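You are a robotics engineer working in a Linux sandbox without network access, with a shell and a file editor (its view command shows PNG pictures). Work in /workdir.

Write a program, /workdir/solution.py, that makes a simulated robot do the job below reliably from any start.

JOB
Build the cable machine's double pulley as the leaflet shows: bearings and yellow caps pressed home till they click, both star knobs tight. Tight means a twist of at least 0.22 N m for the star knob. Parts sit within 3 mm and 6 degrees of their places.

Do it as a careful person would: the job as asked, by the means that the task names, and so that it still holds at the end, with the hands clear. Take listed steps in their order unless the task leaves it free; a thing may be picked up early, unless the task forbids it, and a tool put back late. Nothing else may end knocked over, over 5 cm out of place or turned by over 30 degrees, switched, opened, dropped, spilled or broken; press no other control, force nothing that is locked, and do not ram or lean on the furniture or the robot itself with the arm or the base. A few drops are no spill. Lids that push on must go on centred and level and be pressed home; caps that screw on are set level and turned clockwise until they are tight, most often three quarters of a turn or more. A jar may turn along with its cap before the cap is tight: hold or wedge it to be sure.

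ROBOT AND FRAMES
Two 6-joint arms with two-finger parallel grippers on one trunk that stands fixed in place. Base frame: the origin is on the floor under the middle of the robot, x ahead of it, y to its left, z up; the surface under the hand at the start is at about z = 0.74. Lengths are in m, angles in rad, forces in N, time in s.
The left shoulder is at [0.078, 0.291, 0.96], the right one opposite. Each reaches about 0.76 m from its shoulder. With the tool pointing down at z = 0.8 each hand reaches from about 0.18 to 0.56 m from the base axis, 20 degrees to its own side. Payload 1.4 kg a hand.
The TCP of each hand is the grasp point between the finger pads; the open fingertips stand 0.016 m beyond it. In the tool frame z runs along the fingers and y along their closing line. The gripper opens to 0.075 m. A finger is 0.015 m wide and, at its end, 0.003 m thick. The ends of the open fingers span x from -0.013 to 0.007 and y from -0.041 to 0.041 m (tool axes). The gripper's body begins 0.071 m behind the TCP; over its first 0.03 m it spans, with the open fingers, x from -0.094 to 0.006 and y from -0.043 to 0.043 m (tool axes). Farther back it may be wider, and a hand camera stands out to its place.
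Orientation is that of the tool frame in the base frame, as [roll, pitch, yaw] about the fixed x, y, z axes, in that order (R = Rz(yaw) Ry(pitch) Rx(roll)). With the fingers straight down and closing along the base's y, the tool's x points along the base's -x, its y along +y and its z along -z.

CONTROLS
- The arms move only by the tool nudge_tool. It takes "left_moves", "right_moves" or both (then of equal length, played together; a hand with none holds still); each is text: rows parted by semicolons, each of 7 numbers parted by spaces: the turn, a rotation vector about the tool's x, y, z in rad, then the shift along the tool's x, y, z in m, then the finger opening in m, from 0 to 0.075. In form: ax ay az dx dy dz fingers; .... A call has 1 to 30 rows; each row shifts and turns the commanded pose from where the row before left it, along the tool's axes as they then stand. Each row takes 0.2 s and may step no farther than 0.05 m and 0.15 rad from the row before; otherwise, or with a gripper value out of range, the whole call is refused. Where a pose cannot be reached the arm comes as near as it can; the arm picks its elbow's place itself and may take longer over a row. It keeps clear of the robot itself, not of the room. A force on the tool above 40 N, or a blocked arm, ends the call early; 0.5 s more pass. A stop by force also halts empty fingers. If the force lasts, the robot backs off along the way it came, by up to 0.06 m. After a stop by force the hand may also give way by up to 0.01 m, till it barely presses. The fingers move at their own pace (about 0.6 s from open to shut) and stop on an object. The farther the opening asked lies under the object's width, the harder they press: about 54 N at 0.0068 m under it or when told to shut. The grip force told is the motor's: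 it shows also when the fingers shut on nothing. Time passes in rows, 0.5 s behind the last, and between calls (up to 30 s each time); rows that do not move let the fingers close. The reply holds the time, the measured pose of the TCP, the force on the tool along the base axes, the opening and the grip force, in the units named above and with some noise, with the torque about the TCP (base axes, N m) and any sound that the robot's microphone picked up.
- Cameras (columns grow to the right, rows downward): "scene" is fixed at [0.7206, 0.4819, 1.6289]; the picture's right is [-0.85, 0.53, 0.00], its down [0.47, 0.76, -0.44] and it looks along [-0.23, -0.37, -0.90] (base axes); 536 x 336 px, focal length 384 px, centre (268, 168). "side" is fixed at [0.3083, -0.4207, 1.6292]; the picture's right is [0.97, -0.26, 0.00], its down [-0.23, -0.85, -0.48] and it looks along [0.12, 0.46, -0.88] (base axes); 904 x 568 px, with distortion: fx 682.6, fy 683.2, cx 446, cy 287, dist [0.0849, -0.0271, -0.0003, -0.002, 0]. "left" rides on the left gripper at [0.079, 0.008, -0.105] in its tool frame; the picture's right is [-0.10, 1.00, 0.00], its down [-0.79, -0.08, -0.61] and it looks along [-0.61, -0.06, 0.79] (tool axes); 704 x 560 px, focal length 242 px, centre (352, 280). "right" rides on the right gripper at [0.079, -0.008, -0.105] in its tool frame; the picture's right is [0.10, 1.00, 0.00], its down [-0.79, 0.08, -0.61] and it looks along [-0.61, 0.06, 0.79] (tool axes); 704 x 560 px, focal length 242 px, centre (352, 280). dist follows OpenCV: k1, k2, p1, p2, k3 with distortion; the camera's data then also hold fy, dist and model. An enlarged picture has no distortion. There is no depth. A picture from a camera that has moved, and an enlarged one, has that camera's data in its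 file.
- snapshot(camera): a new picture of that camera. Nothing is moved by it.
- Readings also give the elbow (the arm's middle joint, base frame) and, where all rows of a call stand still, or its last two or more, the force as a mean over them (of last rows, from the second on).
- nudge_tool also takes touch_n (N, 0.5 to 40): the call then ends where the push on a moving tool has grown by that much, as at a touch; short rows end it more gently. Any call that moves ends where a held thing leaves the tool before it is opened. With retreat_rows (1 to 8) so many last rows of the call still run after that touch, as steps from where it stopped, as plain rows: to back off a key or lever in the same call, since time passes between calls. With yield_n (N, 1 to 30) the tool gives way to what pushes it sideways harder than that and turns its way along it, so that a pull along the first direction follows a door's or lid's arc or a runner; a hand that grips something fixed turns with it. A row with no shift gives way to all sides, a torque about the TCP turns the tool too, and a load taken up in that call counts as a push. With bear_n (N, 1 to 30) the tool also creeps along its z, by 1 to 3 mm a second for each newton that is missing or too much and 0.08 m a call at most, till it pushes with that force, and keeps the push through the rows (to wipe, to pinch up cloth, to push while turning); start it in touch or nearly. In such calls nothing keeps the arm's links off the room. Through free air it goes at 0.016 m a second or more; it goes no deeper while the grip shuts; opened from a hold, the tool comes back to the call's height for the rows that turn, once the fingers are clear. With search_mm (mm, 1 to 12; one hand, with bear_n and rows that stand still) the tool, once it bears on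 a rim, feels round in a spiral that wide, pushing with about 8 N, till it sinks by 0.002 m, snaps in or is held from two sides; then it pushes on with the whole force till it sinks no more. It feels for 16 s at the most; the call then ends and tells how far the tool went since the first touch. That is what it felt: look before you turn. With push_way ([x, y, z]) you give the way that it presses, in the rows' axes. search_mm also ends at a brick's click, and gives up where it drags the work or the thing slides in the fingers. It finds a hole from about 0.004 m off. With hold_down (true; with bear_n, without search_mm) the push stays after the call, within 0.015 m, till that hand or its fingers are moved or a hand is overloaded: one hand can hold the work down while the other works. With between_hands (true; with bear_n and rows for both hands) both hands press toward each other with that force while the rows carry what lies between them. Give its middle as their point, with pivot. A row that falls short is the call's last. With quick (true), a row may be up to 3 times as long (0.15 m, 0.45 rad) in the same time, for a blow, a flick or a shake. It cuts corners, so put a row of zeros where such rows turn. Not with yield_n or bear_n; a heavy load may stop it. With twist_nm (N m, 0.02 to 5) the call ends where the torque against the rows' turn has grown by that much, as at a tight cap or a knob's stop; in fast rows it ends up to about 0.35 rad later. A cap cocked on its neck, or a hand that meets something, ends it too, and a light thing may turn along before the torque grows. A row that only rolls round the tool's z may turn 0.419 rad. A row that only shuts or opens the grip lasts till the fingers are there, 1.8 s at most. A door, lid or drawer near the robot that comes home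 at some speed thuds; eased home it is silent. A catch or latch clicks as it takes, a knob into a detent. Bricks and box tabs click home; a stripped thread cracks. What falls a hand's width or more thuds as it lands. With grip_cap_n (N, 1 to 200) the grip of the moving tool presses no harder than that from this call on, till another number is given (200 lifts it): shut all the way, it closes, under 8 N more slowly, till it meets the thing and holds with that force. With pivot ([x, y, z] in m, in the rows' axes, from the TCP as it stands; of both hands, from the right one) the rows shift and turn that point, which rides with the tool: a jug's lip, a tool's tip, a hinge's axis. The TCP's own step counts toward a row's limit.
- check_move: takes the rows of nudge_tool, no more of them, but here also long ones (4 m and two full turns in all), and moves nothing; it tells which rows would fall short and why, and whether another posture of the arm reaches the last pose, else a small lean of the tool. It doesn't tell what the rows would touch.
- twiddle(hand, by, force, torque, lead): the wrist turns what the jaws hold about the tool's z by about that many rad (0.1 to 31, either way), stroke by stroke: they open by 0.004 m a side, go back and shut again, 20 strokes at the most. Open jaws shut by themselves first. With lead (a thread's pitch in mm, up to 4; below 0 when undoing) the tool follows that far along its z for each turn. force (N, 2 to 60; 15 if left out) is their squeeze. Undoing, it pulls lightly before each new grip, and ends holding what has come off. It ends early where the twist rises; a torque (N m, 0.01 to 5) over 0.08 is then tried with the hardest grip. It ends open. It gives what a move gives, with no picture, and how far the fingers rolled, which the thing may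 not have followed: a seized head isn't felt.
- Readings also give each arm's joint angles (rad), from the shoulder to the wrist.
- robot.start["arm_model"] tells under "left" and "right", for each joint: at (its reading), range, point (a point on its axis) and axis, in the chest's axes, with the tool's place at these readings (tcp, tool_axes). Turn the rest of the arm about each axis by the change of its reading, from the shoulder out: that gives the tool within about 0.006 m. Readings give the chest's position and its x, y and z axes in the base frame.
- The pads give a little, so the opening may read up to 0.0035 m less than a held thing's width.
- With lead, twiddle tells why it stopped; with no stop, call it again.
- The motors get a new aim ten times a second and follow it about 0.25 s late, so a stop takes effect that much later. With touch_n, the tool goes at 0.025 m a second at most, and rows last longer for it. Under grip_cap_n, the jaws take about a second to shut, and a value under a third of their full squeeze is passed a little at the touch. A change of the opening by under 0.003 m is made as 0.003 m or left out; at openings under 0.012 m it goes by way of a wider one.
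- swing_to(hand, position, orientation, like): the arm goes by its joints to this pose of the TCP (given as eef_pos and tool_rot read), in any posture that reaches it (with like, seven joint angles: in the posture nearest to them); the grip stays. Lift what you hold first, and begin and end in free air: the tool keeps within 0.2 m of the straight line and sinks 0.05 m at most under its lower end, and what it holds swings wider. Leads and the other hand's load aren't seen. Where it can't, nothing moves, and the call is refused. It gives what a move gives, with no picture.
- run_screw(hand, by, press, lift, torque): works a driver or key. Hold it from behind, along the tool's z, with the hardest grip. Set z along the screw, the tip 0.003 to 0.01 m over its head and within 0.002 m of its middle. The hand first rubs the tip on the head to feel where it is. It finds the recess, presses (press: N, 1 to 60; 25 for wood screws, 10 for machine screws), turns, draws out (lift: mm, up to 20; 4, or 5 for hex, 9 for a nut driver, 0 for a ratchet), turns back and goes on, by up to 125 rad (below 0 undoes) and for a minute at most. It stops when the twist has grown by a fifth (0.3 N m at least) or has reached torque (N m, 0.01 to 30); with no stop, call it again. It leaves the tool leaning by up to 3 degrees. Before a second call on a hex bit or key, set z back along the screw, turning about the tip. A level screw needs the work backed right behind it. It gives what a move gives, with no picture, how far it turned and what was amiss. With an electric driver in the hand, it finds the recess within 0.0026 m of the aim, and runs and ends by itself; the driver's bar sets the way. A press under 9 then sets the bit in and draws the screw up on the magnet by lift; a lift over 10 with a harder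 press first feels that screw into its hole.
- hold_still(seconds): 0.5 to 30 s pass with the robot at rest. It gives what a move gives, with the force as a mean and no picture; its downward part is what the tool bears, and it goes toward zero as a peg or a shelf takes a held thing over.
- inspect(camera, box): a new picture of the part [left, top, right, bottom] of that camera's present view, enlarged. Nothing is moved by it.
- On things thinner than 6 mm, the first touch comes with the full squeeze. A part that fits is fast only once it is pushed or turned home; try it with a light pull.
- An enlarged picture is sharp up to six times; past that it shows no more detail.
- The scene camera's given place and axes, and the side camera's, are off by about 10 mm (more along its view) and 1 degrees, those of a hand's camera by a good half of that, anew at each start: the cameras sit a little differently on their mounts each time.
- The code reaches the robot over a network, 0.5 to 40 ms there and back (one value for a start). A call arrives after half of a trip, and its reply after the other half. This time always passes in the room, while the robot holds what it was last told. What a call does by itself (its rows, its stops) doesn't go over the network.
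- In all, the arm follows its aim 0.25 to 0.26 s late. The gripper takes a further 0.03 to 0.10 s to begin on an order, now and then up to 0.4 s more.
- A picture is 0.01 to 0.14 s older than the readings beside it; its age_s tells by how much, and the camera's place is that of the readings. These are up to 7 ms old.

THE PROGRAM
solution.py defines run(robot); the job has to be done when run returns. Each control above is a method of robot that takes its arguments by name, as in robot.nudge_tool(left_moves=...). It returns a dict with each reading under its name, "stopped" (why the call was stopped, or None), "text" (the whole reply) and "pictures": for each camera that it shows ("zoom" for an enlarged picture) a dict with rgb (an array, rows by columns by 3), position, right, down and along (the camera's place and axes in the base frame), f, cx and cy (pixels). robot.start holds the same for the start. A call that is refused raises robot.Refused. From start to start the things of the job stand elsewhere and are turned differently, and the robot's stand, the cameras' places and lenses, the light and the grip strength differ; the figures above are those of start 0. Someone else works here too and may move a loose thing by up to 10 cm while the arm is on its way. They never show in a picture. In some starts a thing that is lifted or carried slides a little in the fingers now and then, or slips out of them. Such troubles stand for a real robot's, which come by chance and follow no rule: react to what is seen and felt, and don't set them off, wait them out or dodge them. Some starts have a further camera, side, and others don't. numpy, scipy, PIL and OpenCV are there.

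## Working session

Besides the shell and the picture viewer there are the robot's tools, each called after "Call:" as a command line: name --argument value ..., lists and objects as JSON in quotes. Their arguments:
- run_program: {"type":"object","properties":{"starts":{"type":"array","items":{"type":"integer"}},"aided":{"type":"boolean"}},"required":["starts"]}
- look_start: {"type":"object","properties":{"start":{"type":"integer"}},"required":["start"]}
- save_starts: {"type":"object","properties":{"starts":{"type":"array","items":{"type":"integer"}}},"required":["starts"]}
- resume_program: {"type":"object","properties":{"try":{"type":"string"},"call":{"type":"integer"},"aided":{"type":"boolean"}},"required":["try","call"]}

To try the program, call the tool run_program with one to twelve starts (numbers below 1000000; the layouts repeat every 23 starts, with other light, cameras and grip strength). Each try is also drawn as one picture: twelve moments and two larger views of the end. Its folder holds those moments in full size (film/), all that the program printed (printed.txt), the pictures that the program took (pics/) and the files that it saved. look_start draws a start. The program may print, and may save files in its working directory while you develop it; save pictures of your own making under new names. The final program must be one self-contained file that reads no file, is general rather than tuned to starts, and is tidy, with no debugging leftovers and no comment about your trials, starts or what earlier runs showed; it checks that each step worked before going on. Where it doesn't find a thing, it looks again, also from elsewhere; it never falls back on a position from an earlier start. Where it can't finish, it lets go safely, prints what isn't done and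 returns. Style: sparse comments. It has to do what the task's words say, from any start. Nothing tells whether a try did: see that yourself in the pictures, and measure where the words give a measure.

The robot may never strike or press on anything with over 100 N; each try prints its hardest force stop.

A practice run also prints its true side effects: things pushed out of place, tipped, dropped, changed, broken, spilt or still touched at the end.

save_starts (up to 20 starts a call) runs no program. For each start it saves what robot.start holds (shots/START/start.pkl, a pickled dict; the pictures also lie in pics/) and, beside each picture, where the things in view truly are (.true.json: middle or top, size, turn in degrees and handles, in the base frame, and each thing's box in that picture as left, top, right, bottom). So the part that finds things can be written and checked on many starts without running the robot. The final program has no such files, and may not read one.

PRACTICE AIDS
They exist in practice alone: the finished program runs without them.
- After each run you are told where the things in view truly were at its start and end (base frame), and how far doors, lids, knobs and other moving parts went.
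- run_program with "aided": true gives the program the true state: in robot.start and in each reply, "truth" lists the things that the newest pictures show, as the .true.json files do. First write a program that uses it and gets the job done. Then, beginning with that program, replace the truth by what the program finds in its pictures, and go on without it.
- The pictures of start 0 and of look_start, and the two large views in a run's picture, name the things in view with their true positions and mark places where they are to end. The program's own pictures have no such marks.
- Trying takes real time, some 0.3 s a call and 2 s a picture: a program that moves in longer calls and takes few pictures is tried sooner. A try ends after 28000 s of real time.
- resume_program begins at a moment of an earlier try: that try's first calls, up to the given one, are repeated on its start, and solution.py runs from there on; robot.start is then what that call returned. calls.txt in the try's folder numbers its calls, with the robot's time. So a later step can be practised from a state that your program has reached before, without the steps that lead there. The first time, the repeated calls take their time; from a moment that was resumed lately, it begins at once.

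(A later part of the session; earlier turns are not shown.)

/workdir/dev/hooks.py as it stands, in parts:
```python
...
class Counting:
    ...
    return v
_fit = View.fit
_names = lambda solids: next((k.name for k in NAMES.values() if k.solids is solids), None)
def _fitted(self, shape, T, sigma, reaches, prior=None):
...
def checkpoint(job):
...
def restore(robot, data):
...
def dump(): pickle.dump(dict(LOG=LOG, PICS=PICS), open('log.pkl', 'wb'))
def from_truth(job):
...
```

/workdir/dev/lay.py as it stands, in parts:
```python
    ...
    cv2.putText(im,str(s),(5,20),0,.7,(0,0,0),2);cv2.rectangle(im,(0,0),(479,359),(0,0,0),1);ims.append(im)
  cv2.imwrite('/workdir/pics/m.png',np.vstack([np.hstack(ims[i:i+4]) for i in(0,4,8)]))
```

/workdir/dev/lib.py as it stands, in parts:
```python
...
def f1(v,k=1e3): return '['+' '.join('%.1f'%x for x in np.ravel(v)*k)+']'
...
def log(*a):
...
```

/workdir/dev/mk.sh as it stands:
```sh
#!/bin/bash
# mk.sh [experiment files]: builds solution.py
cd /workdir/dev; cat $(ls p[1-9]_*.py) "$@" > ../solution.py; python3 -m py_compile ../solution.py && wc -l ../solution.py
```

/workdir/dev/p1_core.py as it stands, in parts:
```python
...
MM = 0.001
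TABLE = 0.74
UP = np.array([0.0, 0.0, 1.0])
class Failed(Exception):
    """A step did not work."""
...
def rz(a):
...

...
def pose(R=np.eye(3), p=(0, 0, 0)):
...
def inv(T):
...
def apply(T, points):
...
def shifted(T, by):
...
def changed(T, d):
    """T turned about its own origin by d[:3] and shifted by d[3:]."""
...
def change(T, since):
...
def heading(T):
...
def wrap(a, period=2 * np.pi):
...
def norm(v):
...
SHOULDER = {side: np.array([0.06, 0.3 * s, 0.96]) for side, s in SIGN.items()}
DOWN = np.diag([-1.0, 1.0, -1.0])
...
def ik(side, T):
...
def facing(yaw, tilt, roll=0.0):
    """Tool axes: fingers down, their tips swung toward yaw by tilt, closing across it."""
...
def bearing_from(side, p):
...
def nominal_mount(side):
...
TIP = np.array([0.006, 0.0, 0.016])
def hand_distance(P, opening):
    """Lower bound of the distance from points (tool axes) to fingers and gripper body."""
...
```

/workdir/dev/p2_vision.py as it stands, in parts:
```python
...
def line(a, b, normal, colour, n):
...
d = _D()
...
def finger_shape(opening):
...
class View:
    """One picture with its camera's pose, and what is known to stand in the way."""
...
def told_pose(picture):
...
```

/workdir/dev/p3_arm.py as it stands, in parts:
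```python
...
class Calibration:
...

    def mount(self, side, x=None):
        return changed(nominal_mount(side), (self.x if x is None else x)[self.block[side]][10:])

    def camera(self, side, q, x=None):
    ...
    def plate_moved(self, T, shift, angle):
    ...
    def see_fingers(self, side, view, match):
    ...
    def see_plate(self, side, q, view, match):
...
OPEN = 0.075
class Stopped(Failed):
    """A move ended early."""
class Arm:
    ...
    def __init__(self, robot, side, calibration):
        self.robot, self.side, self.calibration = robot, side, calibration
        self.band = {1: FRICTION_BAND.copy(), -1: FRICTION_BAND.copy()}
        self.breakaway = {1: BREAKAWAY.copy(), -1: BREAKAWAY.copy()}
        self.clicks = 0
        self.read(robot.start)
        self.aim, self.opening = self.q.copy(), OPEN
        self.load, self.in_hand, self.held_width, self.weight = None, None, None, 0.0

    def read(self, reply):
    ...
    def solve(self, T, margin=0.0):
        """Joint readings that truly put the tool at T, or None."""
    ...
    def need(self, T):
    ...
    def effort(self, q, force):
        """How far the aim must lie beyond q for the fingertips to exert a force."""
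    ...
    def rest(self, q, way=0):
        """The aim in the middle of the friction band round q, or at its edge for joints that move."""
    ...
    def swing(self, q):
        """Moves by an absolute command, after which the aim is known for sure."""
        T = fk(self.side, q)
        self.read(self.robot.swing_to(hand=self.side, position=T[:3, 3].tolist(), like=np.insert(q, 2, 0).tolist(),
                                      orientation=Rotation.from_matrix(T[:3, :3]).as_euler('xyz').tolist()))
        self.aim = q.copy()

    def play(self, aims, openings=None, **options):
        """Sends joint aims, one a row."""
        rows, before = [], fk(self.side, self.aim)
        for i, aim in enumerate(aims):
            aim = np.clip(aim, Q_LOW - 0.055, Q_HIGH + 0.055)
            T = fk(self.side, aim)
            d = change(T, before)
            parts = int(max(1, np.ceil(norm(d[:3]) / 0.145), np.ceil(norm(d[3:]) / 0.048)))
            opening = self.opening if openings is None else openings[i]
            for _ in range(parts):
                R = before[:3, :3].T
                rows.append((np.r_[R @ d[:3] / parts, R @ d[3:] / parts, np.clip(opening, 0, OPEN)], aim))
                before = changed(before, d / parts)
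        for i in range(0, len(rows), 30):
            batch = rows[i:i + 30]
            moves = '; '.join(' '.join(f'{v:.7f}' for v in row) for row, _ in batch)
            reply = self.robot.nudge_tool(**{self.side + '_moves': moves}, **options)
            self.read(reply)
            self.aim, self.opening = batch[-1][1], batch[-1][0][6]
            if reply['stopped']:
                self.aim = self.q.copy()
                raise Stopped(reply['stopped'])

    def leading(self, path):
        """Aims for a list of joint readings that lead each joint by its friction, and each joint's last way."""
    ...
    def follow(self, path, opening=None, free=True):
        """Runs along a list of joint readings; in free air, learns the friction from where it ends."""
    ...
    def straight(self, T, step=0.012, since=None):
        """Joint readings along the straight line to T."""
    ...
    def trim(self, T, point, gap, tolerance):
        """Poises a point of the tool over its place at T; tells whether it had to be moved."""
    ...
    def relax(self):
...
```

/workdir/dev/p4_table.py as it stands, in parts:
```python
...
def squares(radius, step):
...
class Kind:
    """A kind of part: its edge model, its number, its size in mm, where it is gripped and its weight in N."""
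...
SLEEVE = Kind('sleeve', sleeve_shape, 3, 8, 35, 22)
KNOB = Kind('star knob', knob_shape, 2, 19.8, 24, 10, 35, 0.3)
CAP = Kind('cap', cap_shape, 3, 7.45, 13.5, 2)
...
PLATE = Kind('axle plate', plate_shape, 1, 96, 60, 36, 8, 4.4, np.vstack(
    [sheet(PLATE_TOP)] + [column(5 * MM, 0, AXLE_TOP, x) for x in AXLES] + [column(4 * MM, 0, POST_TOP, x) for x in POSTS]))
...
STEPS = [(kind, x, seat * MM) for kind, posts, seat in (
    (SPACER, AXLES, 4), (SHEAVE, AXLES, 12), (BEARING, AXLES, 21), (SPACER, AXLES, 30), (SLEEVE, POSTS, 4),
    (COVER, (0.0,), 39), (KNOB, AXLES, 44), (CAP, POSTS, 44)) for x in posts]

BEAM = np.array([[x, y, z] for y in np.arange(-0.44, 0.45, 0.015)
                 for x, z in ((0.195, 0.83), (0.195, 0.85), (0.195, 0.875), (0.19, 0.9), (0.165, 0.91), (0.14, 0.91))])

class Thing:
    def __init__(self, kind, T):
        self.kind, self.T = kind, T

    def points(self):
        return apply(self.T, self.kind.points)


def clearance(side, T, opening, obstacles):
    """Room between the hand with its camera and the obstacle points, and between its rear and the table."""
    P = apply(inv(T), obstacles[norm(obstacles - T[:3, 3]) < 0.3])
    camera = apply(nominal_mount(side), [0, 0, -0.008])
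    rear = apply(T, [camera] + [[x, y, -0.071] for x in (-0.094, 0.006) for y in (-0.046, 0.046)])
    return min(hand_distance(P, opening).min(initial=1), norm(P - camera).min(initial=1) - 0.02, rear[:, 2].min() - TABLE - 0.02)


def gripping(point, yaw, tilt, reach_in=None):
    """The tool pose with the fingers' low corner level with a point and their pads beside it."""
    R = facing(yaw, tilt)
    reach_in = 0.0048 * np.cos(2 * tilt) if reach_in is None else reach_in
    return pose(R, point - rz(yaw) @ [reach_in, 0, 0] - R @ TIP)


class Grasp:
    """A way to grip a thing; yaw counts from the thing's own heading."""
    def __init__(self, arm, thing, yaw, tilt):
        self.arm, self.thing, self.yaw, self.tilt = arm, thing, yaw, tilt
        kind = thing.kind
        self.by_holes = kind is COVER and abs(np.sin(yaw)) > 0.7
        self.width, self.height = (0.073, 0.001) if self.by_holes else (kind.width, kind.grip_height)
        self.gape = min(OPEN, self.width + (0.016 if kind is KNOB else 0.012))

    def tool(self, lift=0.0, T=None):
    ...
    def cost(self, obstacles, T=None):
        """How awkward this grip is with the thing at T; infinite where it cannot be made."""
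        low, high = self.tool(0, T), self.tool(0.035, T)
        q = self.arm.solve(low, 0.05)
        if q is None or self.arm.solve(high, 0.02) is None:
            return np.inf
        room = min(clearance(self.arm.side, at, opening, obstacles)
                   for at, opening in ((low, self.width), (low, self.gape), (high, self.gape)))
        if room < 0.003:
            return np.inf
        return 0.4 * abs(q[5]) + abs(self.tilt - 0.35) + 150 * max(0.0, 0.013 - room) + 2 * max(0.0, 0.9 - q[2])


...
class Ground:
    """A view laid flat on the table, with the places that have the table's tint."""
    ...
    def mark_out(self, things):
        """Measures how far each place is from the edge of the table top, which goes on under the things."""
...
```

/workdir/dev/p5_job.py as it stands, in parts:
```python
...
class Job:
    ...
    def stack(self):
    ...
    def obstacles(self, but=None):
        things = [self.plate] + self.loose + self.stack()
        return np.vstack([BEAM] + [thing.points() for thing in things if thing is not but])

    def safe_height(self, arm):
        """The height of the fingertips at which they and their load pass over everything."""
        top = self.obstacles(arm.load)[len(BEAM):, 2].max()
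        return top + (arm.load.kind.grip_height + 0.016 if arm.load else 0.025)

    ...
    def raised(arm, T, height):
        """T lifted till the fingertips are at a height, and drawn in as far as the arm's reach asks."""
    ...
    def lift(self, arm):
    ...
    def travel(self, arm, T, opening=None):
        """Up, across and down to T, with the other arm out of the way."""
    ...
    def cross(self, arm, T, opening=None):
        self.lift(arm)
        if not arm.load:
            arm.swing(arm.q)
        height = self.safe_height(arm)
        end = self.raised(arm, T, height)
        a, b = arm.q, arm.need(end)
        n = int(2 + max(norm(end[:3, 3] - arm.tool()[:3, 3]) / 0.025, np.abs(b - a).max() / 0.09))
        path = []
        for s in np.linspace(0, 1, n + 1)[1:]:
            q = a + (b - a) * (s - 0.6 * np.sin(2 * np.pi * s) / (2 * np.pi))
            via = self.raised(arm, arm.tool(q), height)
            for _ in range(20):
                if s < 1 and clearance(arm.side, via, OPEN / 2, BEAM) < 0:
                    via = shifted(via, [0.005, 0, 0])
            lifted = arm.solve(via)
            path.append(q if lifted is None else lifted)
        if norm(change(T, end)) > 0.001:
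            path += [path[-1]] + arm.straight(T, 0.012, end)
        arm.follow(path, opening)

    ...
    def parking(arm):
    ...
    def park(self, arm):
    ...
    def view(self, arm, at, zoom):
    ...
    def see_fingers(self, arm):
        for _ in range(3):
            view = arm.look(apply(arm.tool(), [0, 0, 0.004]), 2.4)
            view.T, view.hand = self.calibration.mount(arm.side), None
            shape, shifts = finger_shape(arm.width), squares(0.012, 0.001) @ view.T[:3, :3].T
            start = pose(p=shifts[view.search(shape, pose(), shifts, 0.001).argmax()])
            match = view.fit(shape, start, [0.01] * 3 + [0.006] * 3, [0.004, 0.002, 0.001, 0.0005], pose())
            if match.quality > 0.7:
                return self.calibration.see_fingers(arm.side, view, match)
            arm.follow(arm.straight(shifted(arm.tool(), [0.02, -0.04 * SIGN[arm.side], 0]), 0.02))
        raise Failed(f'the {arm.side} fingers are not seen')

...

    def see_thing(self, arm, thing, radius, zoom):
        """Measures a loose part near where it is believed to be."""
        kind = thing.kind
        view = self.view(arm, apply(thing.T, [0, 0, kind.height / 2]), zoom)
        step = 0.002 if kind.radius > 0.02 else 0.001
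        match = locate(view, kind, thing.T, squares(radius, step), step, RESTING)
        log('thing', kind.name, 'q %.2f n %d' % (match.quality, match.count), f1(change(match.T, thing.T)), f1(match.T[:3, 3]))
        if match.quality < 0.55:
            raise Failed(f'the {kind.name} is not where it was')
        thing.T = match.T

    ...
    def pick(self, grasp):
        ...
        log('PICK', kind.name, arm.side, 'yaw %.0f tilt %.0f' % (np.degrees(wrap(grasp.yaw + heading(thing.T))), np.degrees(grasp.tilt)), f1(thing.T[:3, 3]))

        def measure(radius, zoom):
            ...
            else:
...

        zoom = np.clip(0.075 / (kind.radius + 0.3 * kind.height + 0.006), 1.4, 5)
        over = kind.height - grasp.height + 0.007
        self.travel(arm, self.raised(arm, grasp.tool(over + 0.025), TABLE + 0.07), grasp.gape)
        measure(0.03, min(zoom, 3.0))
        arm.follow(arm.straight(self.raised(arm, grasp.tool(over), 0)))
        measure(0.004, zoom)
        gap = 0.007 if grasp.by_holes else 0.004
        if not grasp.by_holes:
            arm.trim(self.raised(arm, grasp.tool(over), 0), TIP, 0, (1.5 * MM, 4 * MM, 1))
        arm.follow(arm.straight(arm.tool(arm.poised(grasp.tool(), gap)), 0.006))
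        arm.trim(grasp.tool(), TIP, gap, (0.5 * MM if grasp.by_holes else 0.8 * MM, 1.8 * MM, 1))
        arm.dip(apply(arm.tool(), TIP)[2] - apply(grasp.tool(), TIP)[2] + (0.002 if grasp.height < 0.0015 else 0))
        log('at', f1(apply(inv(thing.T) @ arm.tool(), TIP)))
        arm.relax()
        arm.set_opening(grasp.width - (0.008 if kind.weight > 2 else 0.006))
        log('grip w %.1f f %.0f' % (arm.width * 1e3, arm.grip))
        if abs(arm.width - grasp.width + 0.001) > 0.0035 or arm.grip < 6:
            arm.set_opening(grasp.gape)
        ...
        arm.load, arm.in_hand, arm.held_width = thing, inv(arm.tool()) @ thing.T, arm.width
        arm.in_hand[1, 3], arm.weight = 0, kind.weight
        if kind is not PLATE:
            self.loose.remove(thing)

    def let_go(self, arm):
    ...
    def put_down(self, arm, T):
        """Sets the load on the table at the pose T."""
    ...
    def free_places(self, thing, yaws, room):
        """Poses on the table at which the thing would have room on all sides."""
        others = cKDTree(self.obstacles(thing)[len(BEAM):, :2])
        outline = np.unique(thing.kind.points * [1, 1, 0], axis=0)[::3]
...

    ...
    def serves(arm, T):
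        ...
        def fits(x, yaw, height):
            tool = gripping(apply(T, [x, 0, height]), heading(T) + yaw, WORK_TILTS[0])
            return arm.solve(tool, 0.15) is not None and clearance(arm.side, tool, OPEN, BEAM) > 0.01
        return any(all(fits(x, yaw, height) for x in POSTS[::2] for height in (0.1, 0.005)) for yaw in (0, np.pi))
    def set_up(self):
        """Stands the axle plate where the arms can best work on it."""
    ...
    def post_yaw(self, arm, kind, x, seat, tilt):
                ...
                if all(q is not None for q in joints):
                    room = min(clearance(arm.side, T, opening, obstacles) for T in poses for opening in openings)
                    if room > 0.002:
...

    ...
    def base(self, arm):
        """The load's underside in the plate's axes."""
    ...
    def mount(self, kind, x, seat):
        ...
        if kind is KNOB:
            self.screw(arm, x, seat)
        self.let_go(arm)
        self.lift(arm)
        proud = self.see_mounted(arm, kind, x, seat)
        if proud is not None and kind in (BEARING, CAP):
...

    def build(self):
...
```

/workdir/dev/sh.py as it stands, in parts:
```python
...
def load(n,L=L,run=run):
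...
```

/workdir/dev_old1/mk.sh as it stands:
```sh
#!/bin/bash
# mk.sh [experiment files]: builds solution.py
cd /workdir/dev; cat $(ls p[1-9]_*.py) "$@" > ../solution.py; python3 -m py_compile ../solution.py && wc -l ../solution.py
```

Call:
run_program --starts '[0]' --aided true

```text
start 0: the program ran to its end; ended at 11 s after 422 calls; force stops 0; side effects: none; picture: runs/013_start0/film.png
truly, at the start (base frame, m): axle plate middle [0.417, 0.072, 0.77], turned 5.0 degrees; axle spacer middle [0.66, 0.389, 0.744], turned 80.0 degrees; axle spacer middle [0.537, 0.415, 0.744], turned -82.0 degrees; cable sheave middle [0.378, 0.289, 0.749], turned 163.0 degrees; axle spacer middle [0.385, 0.161, 0.744], turned 104.0 degrees; axle spacer middle [0.57, 0.069, 0.744], turned 14.0 degrees; cable sheave middle [0.51, 0.176, 0.749], turned 15.0 degrees; guard sleeve middle [0.303, -0.021, 0.757], turned 18.0 degrees; guard sleeve middle [0.469, -0.016, 0.757], turned -133.0 degrees; guard sleeve middle [0.537, -0.251, 0.757], turned -175.0 degrees; cover plate middle [0.655, 0.116, 0.756], turned -94.0 degrees; ball bearing middle [0.623, 0.253, 0.744], turned -138.0 degrees; star knob middle [0.571, -0.136, 0.752], turned 52.0 degrees; ball bearing middle [0.565, 0.328, 0.744], turned 137.0 degrees; star knob middle [0.406, -0.257, 0.752], turned 115.0 degrees; post cap middle [0.614, -0.258, 0.747], turned -130.0 degrees
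truly, at the end (base frame, m): axle plate middle [0.417, 0.072, 0.77], turned 5.0 degrees; axle spacer middle [0.66, 0.389, 0.744], turned 80.0 degrees; axle spacer middle [0.537, 0.415, 0.744], turned -82.0 degrees; cable sheave middle [0.378, 0.289, 0.749], turned 163.0 degrees; axle spacer middle [0.385, 0.161, 0.744], turned 104.0 degrees; axle spacer middle [0.57, 0.069, 0.744], turned 14.0 degrees; cable sheave middle [0.51, 0.176, 0.749], turned 15.0 degrees; guard sleeve middle [0.303, -0.021, 0.757], turned 18.0 degrees; guard sleeve middle [0.469, -0.016, 0.757], turned -133.0 degrees; guard sleeve middle [0.537, -0.251, 0.757], turned -175.0 degrees; cover plate middle [0.655, 0.116, 0.756], turned -94.0 degrees; ball bearing middle [0.623, 0.253, 0.744], turned -138.0 degrees; star knob middle [0.571, -0.136, 0.752], turned 52.0 degrees; ball bearing middle [0.565, 0.328, 0.744], turned 137.0 degrees; star knob middle [0.406, -0.257, 0.752], turned 115.0 degrees; post cap middle [0.614, -0.258, 0.747], turned -130.0 degrees
every row is in reach
every row is in reach
every row is in reach
```

```bash
cd /workdir/dev; cat > an8.py <<'EOF'
from lib import *
import collections,re
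M=pickle.load(open('/workdir/runs/013_start0/map.pkl','rb'))
print(collections.Counter(re.sub(r'[-\d.]+','#',t)[:200] for T,t in M).most_common(8))
import matplotlib
EOF
python3 an8.py 2>&1 | tail -5; grep -h "out of reach" ../runs/012_start*/out.txt | head
```

```text
[('every row is in reach', 345), ("left hand would fall short: row # (row #: the arm would meet the robot's body; short by # m and # rad; no clear posture reaches the last pose from here; it does with the tool turned by [#, #, #] rad a", 52), ("left hand would fall short: row # (row #: the arm would meet the robot's body; short by # m and # rad; another posture of the arm reaches the last pose)", 18), ("left hand would fall short: row # (row #: the arm would meet the robot's body; short by # m and # rad; no clear posture reaches the last pose from here)", 5)]
Traceback (most recent call last):
  File "/workdir/dev/an8.py", line 5, in <module>
    import matplotlib
ModuleNotFoundError: No module named 'matplotlib'
98/31    ! left hand out of reach, approached as far as the arm can: row 4 (row 4: the arm would meet the robot's body; short by 0.011 m and 0.0 rad)
100/32    ! left hand out of reach, approached as far as the arm can: row 1 (row 1: the arm would meet the robot's body; short by 0.019 m and 0.035 rad)
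101/32    ! left hand out of reach, approached as far as the arm can: row 1 (row 1: the arm would meet the robot's body; short by 0.021 m and 0.035 rad)
102/32    ! left hand out of reach, approached as far as the arm can: row 1 (row 1: the arm would meet the robot's body; short by 0.025 m and 0.035 rad)
103/32    ! left hand out of reach, approached as far as the arm can: row 1 (row 1: the arm would meet the robot's body; short by 0.014 m and 0.052 rad)
104/32    ! left hand out of reach, approached as far as the arm can: row 1 (row 1: the arm would meet the robot's body; short by 0.016 m and 0.035 rad)
105/32    ! left hand out of reach, approached as far as the arm can: row 1 (row 1: the arm would meet the robot's body; short by 0.016 m and 0.035 rad)
106/32    ! left hand out of reach, approached as far as the arm can: row 1 (row 1: the arm would meet the robot's body; short by 0.017 m and 0.035 rad)
107/32    ! left hand out of reach, approached as far as the arm can: row 1 (row 1: the arm would meet the robot's body; short by 0.017 m and 0.035 rad)
108/32    ! left hand out of reach, approached as far as the arm can: row 1 (row 1: the arm would meet the robot's body; short by 0.017 m and 0.035 rad)
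```

```bash
cd /workdir/dev; cat > an8.py <<'EOF'
from lib import *
import collections,re
M=pickle.load(open('/workdir/runs/013_start0/map.pkl','rb'))
bad=np.array(['short' in t for T,t in M])
def rear(T):
    cam=apply(nominal_mount('left'),[0,0,-.008])
    return apply(T,[cam]+[[x,y,z] for x in(-.094,.006) for y in(-.046,.046) for z in(-.071,-.11,-.16)])
im=np.full((600,900,3),255,np.uint8)
for (T,t),b in zip(M,bad):
    c=apply(T,apply(nominal_mount('left'),[0,0,-.008]))
    col=(0,0,255) if b else (0,160,0)
    if c[1]>.47: col=(255,0,255) if b else (255,160,0)
    cv2.circle(im,(int((c[0]-.05)*3000),int((1.0-c[2])*3000)),4,col,-1)
for x in np.arange(.05,.35,.05): cv2.line(im,(int((x-.05)*3000),0),(int((x-.05)*3000),600),(200,200,200));cv2.putText(im,'%.2f'%x,(int((x-.05)*3000),20),0,.5,0)
for z in np.arange(.8,1.0,.05): cv2.line(im,(0,int((1-z)*3000)),(900,int((1-z)*3000)),(200,200,200));cv2.putText(im,'%.2f'%z,(0,int((1-z)*3000)),0,.5,0)
cv2.imwrite('/workdir/pics/m.png',im)
for (T,t),b in zip(M,bad):
    c=apply(T,apply(nominal_mount('left'),[0,0,-.008]))
    if b and c[0]>.19: print(f1(c),f1(rear(T)[:,0].min()),f1(apply(T,TIP)),t[60:110])
EOF
python3 an8.py
```

```text
[221.9 60.3 882.1] [168.8] [216.3 -61.8 795.9]  the robot's body; short by 0.374 m and 1.466 rad;
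[228.9 9.6 799.0] [193.7] [285.5 -120.3 751.0]  the robot's body; short by 0.417 m and 1.239 rad;
[212.7 47.6 880.7] [170.4] [226.9 -68.3 787.2]  the robot's body; short by 0.026 m and 0.087 rad;
[241.7 98.2 866.2] [184.9] [231.7 -24.8 781.7]  the robot's body; short by 0.323 m and 1.361 rad;
[198.7 308.2 849.9] [148.4] [200.8 179.3 774.1]  the robot's body; short by 0.094 m and 0.541 rad;
[208.0 239.4 890.6] [141.6] [202.3 324.7 767.8]  the robot's body; short by 0.078 m and 0.227 rad;
[221.7 3.2 885.5] [168.2] [214.6 -100.2 777.6]  the robot's body; short by 0.096 m and 0.367 rad;
[222.0 265.3 863.1] [160.6] [215.4 377.6 764.5]  the robot's body; short by 0.049 m and 0.157 rad;
[242.3 399.8 876.3] [134.9] [203.4 305.4 767.0]  the robot's body; short by 0.079 m and 0.698 rad;
[190.1 198.0 822.0] [160.3] [258.4 74.5 772.2]  the robot's body; short by 0.286 m and 1.1 rad; a
[217.6 205.0 889.3] [168.7] [214.5 127.0 761.7]  the robot's body; short by 0.079 m and 0.401 rad;
[198.1 56.4 833.5] [175.4] [283.5 -56.7 785.8]  the robot's body; short by 0.349 m and 1.03 rad; 
[238.4 395.4 932.4] [163.8] [221.7 322.6 802.8]  the robot's body; short by 0.009 m and 0.07 rad; 
[218.2 67.9 917.3] [166.7] [214.3 -37.1 810.8]  the robot's body; short by 0.025 m and 0.105 rad;
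[244.3 407.5 832.1] [166.4] [218.8 282.7 753.8]  the robot's body; short by 0.068 m and 0.524 rad;
[215.0 62.0 907.8] [166.6] [220.7 -63.3 826.3]  the robot's body; short by 0.329 m and 1.274 rad;
[199.2 202.1 894.9] [162.7] [210.5 325.6 811.3]  the robot's body; short by 0.021 m and 0.052 rad;
```

View /workdir/pics/m.png

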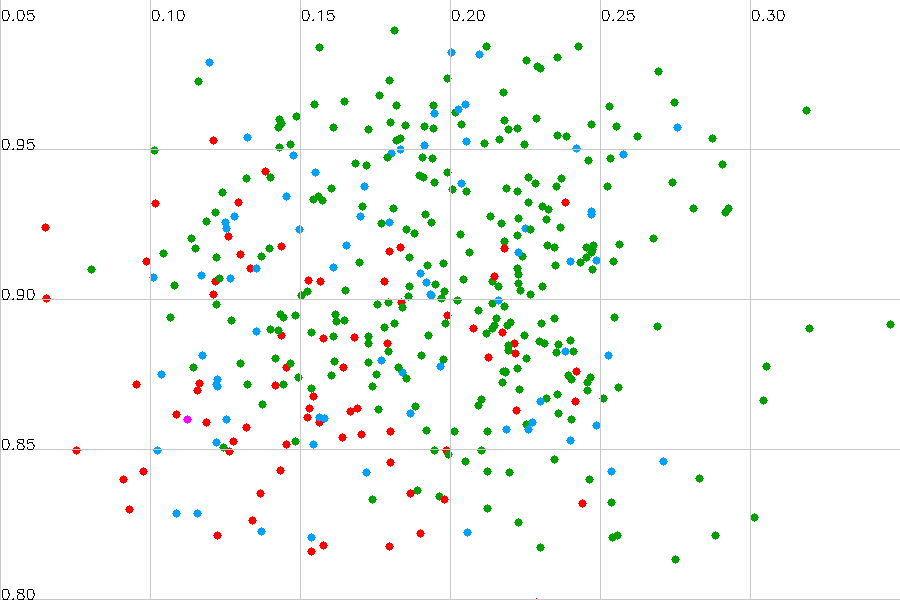

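```bash
cd /workdir/dev; cat > an9.py <<'EOF'
from lib import *
M=pickle.load(open('/workdir/runs/013_start0/map.pkl','rb'))
bad=np.array(['short' in t for T,t in M]);A=Job.parking(type('a',(),dict(side='left')))
cam=apply(nominal_mount('left'),[0,0,-.008])
def pts(w,back):
    return np.array([[x,y,z] for x in(-.094,.006) for y in(-w,w) for z in np.linspace(-.071,-back,4)]+[[0,.025,.016],[0,-.025,.016]])
def box(P,X,Z,Y):
    d=np.stack([P[...,0]-X,P[...,2]-Z,np.abs(P[...,1])-Y],-1);return np.where(d.max(-1)>0,norm(np.maximum(d,0)),d.max(-1))
Ts=np.array([[changed(A,change(T,A)*s) for s in(.7,.8,.9,1)] for T,t in M])
def world(p): return np.einsum('nsij,kj->nski',Ts[...,:3,:3],p)+Ts[...,None,:3,3]
res=[]
for w in(.03,.046):
  for back in(.1,.14):
    P=world(pts(w,back));C=world(cam[None])
    for X in np.arange(.15,.23,.01):
      for Z in np.arange(.8,.93,.01):
        for Y in(.34,.37,.4,.44):
            a=box(P,X,Z,Y).min((1,2));c=box(C,X,Z,Y).min((1,2))
            for r in(.01,.02,.03):
                d=np.minimum(a,c-r);res.append((((d<0)!=bad).sum(),((d>0)&bad).sum(),w,back,X,Z,Y,r))
res.sort()
for r in res[:6]: print(np.round(r,3))
print()
for r in [r for r in res if r[1]==0][:6]: print(np.round(r,3))
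EOF
python3 an9.py
```

```text
[41.   23.    0.03  0.1   0.21  0.84  0.4   0.01]
[41.   23.    0.03  0.14  0.21  0.84  0.4   0.01]
[41.   24.    0.03  0.1   0.21  0.83  0.4   0.02]
[41.   24.    0.03  0.14  0.21  0.83  0.4   0.02]
[41.   26.    0.03  0.1   0.21  0.83  0.44  0.01]
[41.   26.    0.03  0.14  0.21  0.83  0.44  0.01]

[153.     0.     0.03   0.14   0.21   0.92   0.44   0.01]
[154.     0.     0.03   0.1    0.21   0.92   0.44   0.01]
[165.      0.      0.046   0.14    0.21    0.92    0.44    0.01 ]
[166.      0.      0.046   0.1     0.21    0.92    0.44    0.01 ]
[172.     0.     0.03   0.14   0.21   0.91   0.44   0.02]
[173.     0.     0.03   0.1    0.21   0.91   0.44   0.02]
```

```bash
cd /workdir/dev; cat > an10.py <<'EOF'
from lib import *
M=pickle.load(open('/workdir/runs/013_start0/map.pkl','rb'))
im=np.full((560,1500,3),255,np.uint8)
def px(p): return (int((.65-p[1])*1700),int((.36-p[0])*1700))
for T,t in M:
    b='short' in t;c=apply(T,apply(nominal_mount('left'),[0,0,-.008]));w=apply(T,[-.044,0,-.1663]);r=apply(T,[-.094,0,-.08])
    col=((0,0,255) if 'another posture' not in t else (255,0,255)) if b else (150,200,150)
    cv2.line(im,px(c),px(r),col,1);cv2.circle(im,px(c),3,col,-1)
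    if b: cv2.putText(im,'%d'%(c[2]*100),px(c),0,.35,col)
for x in np.arange(.05,.35,.05): cv2.line(im,px([x,.65]),px([x,-.3]),(200,200,200));cv2.putText(im,'%.2f'%x,px([x,.65]),0,.5,0)
for y in np.arange(-.2,.65,.1): cv2.line(im,px([0,y]),px([.4,y]),(200,200,200));cv2.putText(im,'%.1f'%y,px([.35,y]),0,.5,0)
cv2.imwrite('/workdir/pics/m.png',im)
EOF
python3 an10.py; python3 -c "
import cv2
im=cv2.imread('/workdir/runs/012_start0/v000.jpg');cv2.imwrite('/workdir/pics/m2.png',cv2.resize(im,None,fx=2,fy=2))"
```

```text
(no output)
```

View /workdir/pics/m.png

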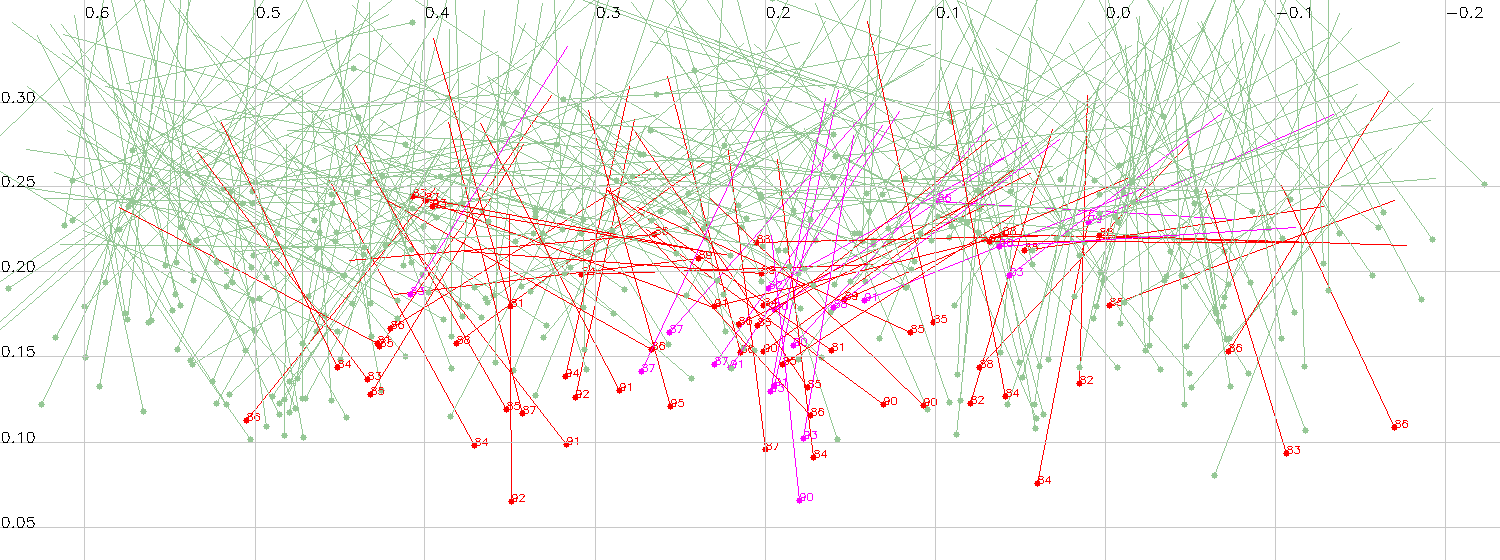

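View /workdir/pics/m2.png

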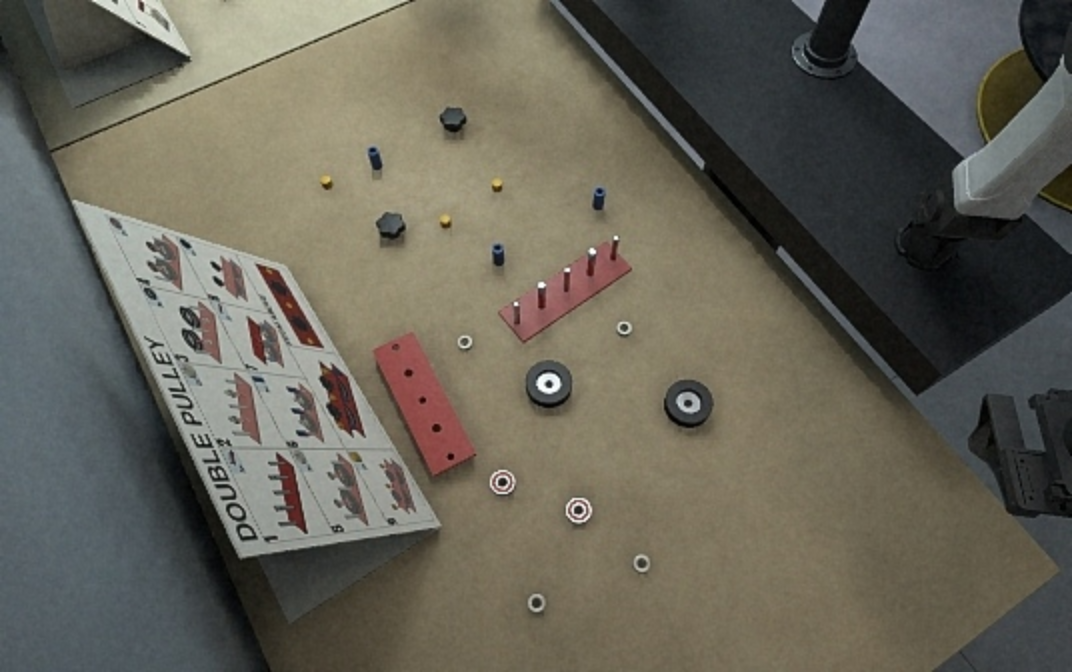

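```bash
cd /workdir/dev; python3 - <<'EOF'
import re
def sub(f,a,b,n=1):
    s=open(f).read(); assert s.count(a)>=1,(f,a); s=s.replace(a,b) if n==0 else s.replace(a,b,n); open(f,'w').write(s)
# deck
s=open('p4_table.py').read()
i=s.index('BEAM = np.array');j=s.index('class Thing')
s=s[:i].rstrip('\n')+'\n\n\n'+s[j:]
i=s.index('def clearance');j=s.index('def gripping')
s=s[:i]+'''LENS = np.array([0.084, 0.0, -0.111])
HULL = np.array([LENS, TIP] + [[x, y, -0.071] for x in (-0.094, 0.006) for y in (-0.046, 0.046)])


def deck_room(T):
    """Room between the hand and the robot's deck."""
    P = apply(T, HULL)
    out = np.c_[P[:, 0] - 0.2, np.abs(P[:, 1]) - 0.44, P[:, 2] - 0.905]
    return np.min(norm(np.maximum(out, 0)) + np.minimum(out.max(1), 0) - 0.018 * (np.arange(len(P)) < 2))


def clearance(T, opening, obstacles):
    """Room between the hand with its camera and the obstacle points, the deck and, for its rear, the table."""
    P = apply(inv(T), obstacles[norm(obstacles - T[:3, 3]) < 0.3])
    return min(hand_distance(P, opening).min(initial=1), norm(P - LENS).min(initial=1) - 0.028, deck_room(T) + 0.005,
               apply(T, HULL[HULL[:, 2] < 0])[:, 2].min() - TABLE - 0.02)


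'''+s[j:]
s=s.replace('clearance(self.arm.side, at,','clearance(at,').replace("KNOB = Kind('star knob', knob_shape, 2, 19.8, 24, 10, 35, 0.3)","KNOB = Kind('star knob', knob_shape, 2, 19.8, 24, 12.5, 35, 0.3)")
open('p4_table.py','w').write(s)
f='p5_job.py'
sub(f,"return np.vstack([BEAM] + [thing.points() for thing in things if thing is not but])","return np.vstack([thing.points() for thing in things if thing is not but])")
sub(f,"self.obstacles(arm.load)[len(BEAM):, 2].max()","self.obstacles(arm.load)[:, 2].max()")
sub(f,"clearance(arm.side, via, OPEN / 2, BEAM) < 0","deck_room(via) < -0.005")
sub(f,"self.obstacles(thing)[len(BEAM):, :2]","self.obstacles(thing)[:, :2]")
sub(f,"clearance(arm.side, tool, OPEN, BEAM) > 0.01","deck_room(tool) > 0.008")
sub(f,"clearance(arm.side, T, opening, obstacles)","clearance(T, opening, obstacles)")
sub(f,"""        if not arm.load:
            arm.swing(arm.q)
""","""        if not arm.load or not arm.aim_known:
            arm.swing(arm.rest(arm.q))
""")
sub(f,"""            shape, shifts = finger_shape(arm.width), squares(0.012, 0.001) @ view.T[:3, :3].T
""","""            shape = finger_shape(arm.width)
            shifts = np.vstack([squares(0.012, 0.001) + depth * UP for depth in np.arange(-0.012, 0.013, 0.003)]) @ view.T[:3, :3].T
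""")
sub(f,"""    def see_thing(self""",'''    def calibrate(self, arm):
        """Looks at the fingers, and at the axle plate from several postures."""
        doubt, seen = 0.05, 0
        for reach, z, swing, tilt in ((0.3, 0.97, 0, 0.3), (0.42, 0.89, -0.7, 0.25), (0.4, 0.89, 0.7, 0.1), (0.46, 0.87, 0, 0.35),
                                      (0.36, 0.93, 0.35, 0.5), (0.48, 0.92, -0.35, 0.55), (0.33, 0.92, -0.3, 0.1)):
            way = self.plate.T[:3, 3] - SHOULDER[arm.side]
            azimuth, reach = np.arctan2(way[1], way[0]), min(reach, max(0.3, norm(way[:2]) - 0.02))
            beside = norm(way[:2]) - reach
            swing *= np.clip(1.3 - 3 * beside, 0.3, 1)
            T = pose(facing(azimuth + swing, tilt + np.clip(beside - 0.1, 0, 0.3)), [*(SHOULDER[arm.side] + rz(azimuth) @ [reach, 0, 0])[:2], z])
            if arm.solve(T, 0.03) is None or deck_room(T) < -0.005:
                continue
            self.travel(arm, T, OPEN)
            if not arm.calibrated:
                self.see_fingers(arm)
                arm.calibrated = True
            distance = norm(self.plate.T[:3, 3] - self.calibration.camera(arm.side, arm.q)[:3, 3])
            try:
                self.see_plate(arm, None, np.clip(8 * distance, 1.5, 4), doubt)
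            except Failed:
                continue
            doubt, seen = 0.02, seen + 1
            if seen == 4:
                break
        if seen < 2:
            arm.calibrated = False
            raise Failed(f'the {arm.side} camera does not find the axle plate')

    def see_thing(self''')
# split pick
sub(f,"""        zoom = np.clip(0.075""","""        if not arm.calibrated:
            self.calibrate(arm)
        zoom = np.clip(0.075""")
sub(f,"""        measure(0.004, zoom)
        gap = 0.007 if grasp.by_holes else 0.004
        if not grasp.by_holes:
            arm.trim(self.raised(arm, grasp.tool(over), 0), TIP, 0, (1.5 * MM, 4 * MM, 1))
""","""        measure(0.004, zoom)
        self.close_on(grasp)
        if kind is not PLATE:
            self.loose.remove(thing)

    def close_on(self, grasp):
        \"\"\"Lowers the open fingers from just over a thing round it and grips it.\"\"\"
        arm, thing, kind = grasp.arm, grasp.thing, grasp.thing.kind
        gap = 0.007 if grasp.by_holes else 0.004
        if not grasp.by_holes:
            arm.trim(self.raised(arm, grasp.tool(grasp.over), 0), TIP, 0, (1.5 * MM, 4 * MM, 1))
""")
sub(f,"""        arm.in_hand[1, 3], arm.weight = 0, kind.weight
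        if kind is not PLATE:
            self.loose.remove(thing)
""","""        arm.in_hand[1, 3], arm.weight = 0, kind.weight
""")
sub(f,"        over = kind.height - grasp.height + 0.007\n","")
sub(f,"grasp.tool(over + 0.025)","grasp.tool(grasp.over + 0.025)")
sub(f,"self.raised(arm, grasp.tool(over), 0)","self.raised(arm, grasp.tool(grasp.over), 0)")
sub('p4_table.py',"        self.gape = min(","        self.over = kind.height - self.height + 0.007\n        self.gape = min(")
sub(f,"""    def mount(self""",'''    def stroke_range(self, arm, x, tilt):
        """The widest range of headings in which the hand can hold a knob on the axle at x."""
        places = [apply(self.plate.T, [x, 0, z + KNOB.grip_height]) for z in (0.044, 0.08)]
        headings = bearing_from(arm.side, places[0]) + np.radians(np.arange(-110, 111, 5))
        best, start = (0, 0), None
        for yaw in headings:
            poses = [gripping(place, yaw, tilt) for place in places]
            if all(arm.solve(T, 0.1) is not None and deck_room(T) > 0 for T in poses):
                start = yaw if start is None else start
                best = max(best, (start, yaw), key=lambda span: span[1] - span[0])
            else:
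                start = None
        return best

    def twist(self, arm, x, angle, force):
        """Turns the knob in the hand clockwise about its axle while bearing on it."""
        axle, T = pose(p=apply(self.plate.T, [x, 0, 0])), arm.tool()
        path = [arm.need(axle @ pose(rz(-a)) @ inv(axle) @ T) for a in np.linspace(0, angle, 2 + int(angle / 0.06))[1:]]
        aims = [aim + arm.effort(q, -force * UP) for aim, q in zip(arm.leading(path)[0], path)]
        arm.play(aims + [aims[-1]] * 2)
        return -change(arm.tool(), T)[2]

    def screw(self, arm, x, seat):
        knob, tilt = arm.load, np.arcsin(-arm.in_hand[0, 2])
        for stroke in range(40):
            low, high = self.stroke_range(arm, x, tilt)
            now = low + wrap(heading(arm.tool() @ pose(DOWN)) - low - 2) + 2
            left, tight = min(now - low, 2.2), False
            log('STROKE', np.degrees([low, high, now]), f1(self.base(arm) - [x, 0, seat]))
            while left > 0.1 and not tight:
                angle = min(left, 0.3)
                turned = self.twist(arm, x, angle, 4)
                left -= angle
                log('  twist %.3f of %.3f' % (turned, angle), arm.wrench, 'lag', f1(arm.aim - arm.q), f1(self.base(arm) - [x, 0, seat]), 'w %.1f' % (arm.width * 1e3))
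                tight = turned < angle - 0.05
            knob.T = arm.tool() @ arm.in_hand
            self.let_go(arm)
            arm.follow(arm.straight(shifted(arm.tool(), 0.02 * UP), 0.007), free=False)
            before = heading(self.plate.T)
            self.see_plate(arm, apply(self.plate.T, [x, 0, 0.04]), 1.8, 0.01)
            knob.T = pose(rz(heading(knob.T)), apply(self.plate.T, [x, 0, knob.T[2, 3] - TABLE]))
            self.see_thing(arm, knob, 0.002, 3)
            log('knob', f1(apply(inv(self.plate.T), knob.T[:3, 3]) - [x, 0, seat]), 'yaw %.1f' % np.degrees(heading(inv(self.plate.T) @ knob.T)), 'plate turned %.1f' % np.degrees(wrap(heading(self.plate.T) - before)))
            if tight or wrap(heading(self.plate.T) - before) < -0.05:
                return
            yaw = high - (high - heading(knob.T)) % (np.pi / 3)
            yaw -= np.pi / 3 * int(max(0, yaw - low - 2.2) / (np.pi / 3))
            grasp = Grasp(arm, knob, yaw - heading(knob.T), tilt)
            arm.follow(arm.straight(grasp.tool(grasp.over)), grasp.gape)
            self.see_plate(arm, apply(self.plate.T, [x, 0, 0.04]), 1.8)
            self.see_thing(arm, knob, 0.004, 3)
            self.close_on(grasp)

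    def mount(self''')
sub(f,"""            self.screw(arm, x, seat)
        self.let_go(arm)
""","""            self.screw(arm, x, seat)
        else:
            self.let_go(arm)
""")
f='p3_arm.py'
sub(f,"        self.clicks = 0\n","        self.clicks, self.calibrated, self.aim_known = 0, False, False\n")
sub(f,"        self.aim = q.copy()\n\n    def play","        self.aim, self.aim_known = q.copy(), True\n\n    def play")
sub(f,"""            if reply['stopped']:
                self.aim = self.q.copy()
                raise Stopped(reply['stopped'])""","""            if reply['stopped'] or 'out of reach' in reply['text']:
                self.aim, self.aim_known = self.q.copy(), False
                raise Stopped(reply['stopped'] or f'the {self.side} arm does not reach')""")
f='hooks.py'
sub(f,"_fit = View.fit\n","""_panorama = panorama
def panorama(robot, camera, T, n):
    v = _panorama(robot, camera, T, n); v.no = len(PICS)
    PICS.append(dict(side=camera, f=v.f, centre=v.centre, T=v.T, fits=[], call=CALLS[0], panorama=n))
    cv2.imwrite('v%03d.jpg' % v.no, v.rgb[:, :, ::-1], [1, 97])
    return v
_fit = View.fit
""")
EOF
cat > e4.py <<'EOF'
def start_up(robot):
    job=Job(robot);cal=job.calibration
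    for a in job.arms: a.swing(ik(a.side,job.parking(a)))
    from_truth(job);cal.plate_moved(job.plate.T,.03,.1)
    S=told_pose(robot.start['pictures']['scene']);job.ground=Ground(panorama(robot,'scene',S,3));job.ground.mark_out(job.loose+[job.plate])
    pickle.dump([(t.kind.name,t.T) for t in job.loose+[job.plate]],open('truth.pkl','wb'))
    job.calibrate(min(job.arms,key=lambda a:norm(job.plate.T[:3,3]-SHOULDER[a.side])))
    return job
RESUME=None
def run(robot):
  robot=Counting(robot)
  try:
    if RESUME: job=restore(robot,open(RESUME,'rb').read())
    else: job=start_up(robot);checkpoint(job);job.set_up()
    if STEP_SET: STEPS[:]=[STEPS[i] for i in STEP_SET]
    for attempt in range(4):
        try: job.build();break
        except Failed as e:
            log('FAILED',traceback.format_exc()[-500:])
            for a in job.arms:
                if a.load: 
                    a.relax();job.lift(a)
                    job.put_down(a,min(job.free_places(a.load,[heading(a.tool()@a.in_hand)],.03),key=lambda T:norm(T[:3,3]-a.tool()[:3,3])+abs(norm((T[:3,3]-SHOULDER[a.side])[:2])-.38)))
                job.park(a)
            plate=job.plate;robot.start=dict(robot.start,truth=[]);from_truth(job);job.plate=plate
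            job.loose=[t for t in job.loose if np.any(np.abs(apply(inv(plate.T),t.T[:3,3])[:2])>[.1,.03])]
    for a in job.arms: job.park(a)
  except Exception:
    log(traceback.format_exc()[-900:])
  finally: dump()
STEP_SET=None
EOF
./mk.sh hooks.py e4.py; python3 -c "
exec(open('lib.py').read());print(apply(nominal_mount('left'),[0,0,-.008]))"; grep -n BEAM p*.py
```

```text
1629 ../solution.py
[ 0.0841  0.0082 -0.1113]
```

```bash
cd /workdir/dev; python3 - <<'EOF'
import pickle,glob,json
for s in range(12):
    d=pickle.load(open(f'/workdir/shots/{s}/start.pkl','rb'))
    T={}
    for f in glob.glob(f'/workdir/shots/{s}/pics/*.true.json'):
        j=json.load(open(f));j=j if isinstance(j,list) else j.get('things',j)
        for t in j:
            if t['name'] in('axle plate','cover plate'):T[t['name']]=(t['centre'][:2],t['yaw'])
    print(s,d['left_eef_pos'],T)
EOF
```

```text
0 [0.2971, 0.1527, 1.0157] {'axle plate': ([0.417, 0.072], 5.0), 'cover plate': ([0.655, 0.116], -94.0)}
1 [0.2343, 0.4937, 1.0105] {'axle plate': ([0.305, 0.154], 178.0), 'cover plate': ([0.66, 0.109], -89.0)}
2 [0.3459, 0.1955, 0.9568] {'axle plate': ([0.486, 0.064], -86.0), 'cover plate': ([0.646, 0.083], -92.0)}
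3 [0.2634, 0.4639, 0.9968] {'axle plate': ([0.377, 0.177], 62.0), 'cover plate': ([0.621, 0.089], -91.0)}
4 [0.3037, 0.1344, 1.0184] {'axle plate': ([0.512, 0.108], -86.0), 'cover plate': ([0.598, 0.059], -88.0)}
5 [0.1885, 0.6213, 0.9562] {'axle plate': ([0.337, 0.344], -134.0), 'cover plate': ([0.514, 0.459], -42.0)}
6 [0.2702, 0.449, 0.9847] {'axle plate': ([0.442, 0.066], 165.0), 'cover plate': ([0.663, 0.175], -91.0)}
7 [0.3092, 0.1193, 1.0051] {'axle plate': ([0.559, 0.056], -93.0), 'cover plate': ([0.682, 0.149], -92.0)}
8 [0.2881, 0.4252, 0.9816] {'axle plate': ([0.419, 0.024], -8.0), 'cover plate': ([0.623, -0.03], -90.0)}
9 [0.2683, 0.5782, 0.9578] {'axle plate': ([0.343, 0.125], 110.0), 'cover plate': ([0.633, 0.24], -88.0)}
10 [0.21, 0.5113, 1.0185] {'axle plate': ([0.539, 0.242], -98.0), 'cover plate': ([0.665, 0.217], -85.0)}
11 [0.2801, 0.4262, 0.9995] {'axle plate': ([0.498, -0.031], -87.0), 'cover plate': ([0.582, -0.034], -95.0)}
```

```bash
cd /workdir/dev; python3 - <<'EOF'
s=open('e4.py').read()
s=s.replace("    if STEP_SET: STEPS[:]=[STEPS[i] for i in STEP_SET]\n","")
s=s.replace("  try:\n    if RESUME","""  try:
    sel=STEP_SET.get(round(robot.start['left_eef_pos'][0],2))
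    if sel: STEPS[:]=[STEPS[i] for i in sel]
    if RESUME""").replace("STEP_SET=None","STEP_SET={.35:[8,9,10,11,12,13,14],.31:[12,14],.29:[2,4]}")
open('e4.py','w').write(s)
EOF
./mk.sh hooks.py e4.py
```

```text
1630 ../solution.py
```

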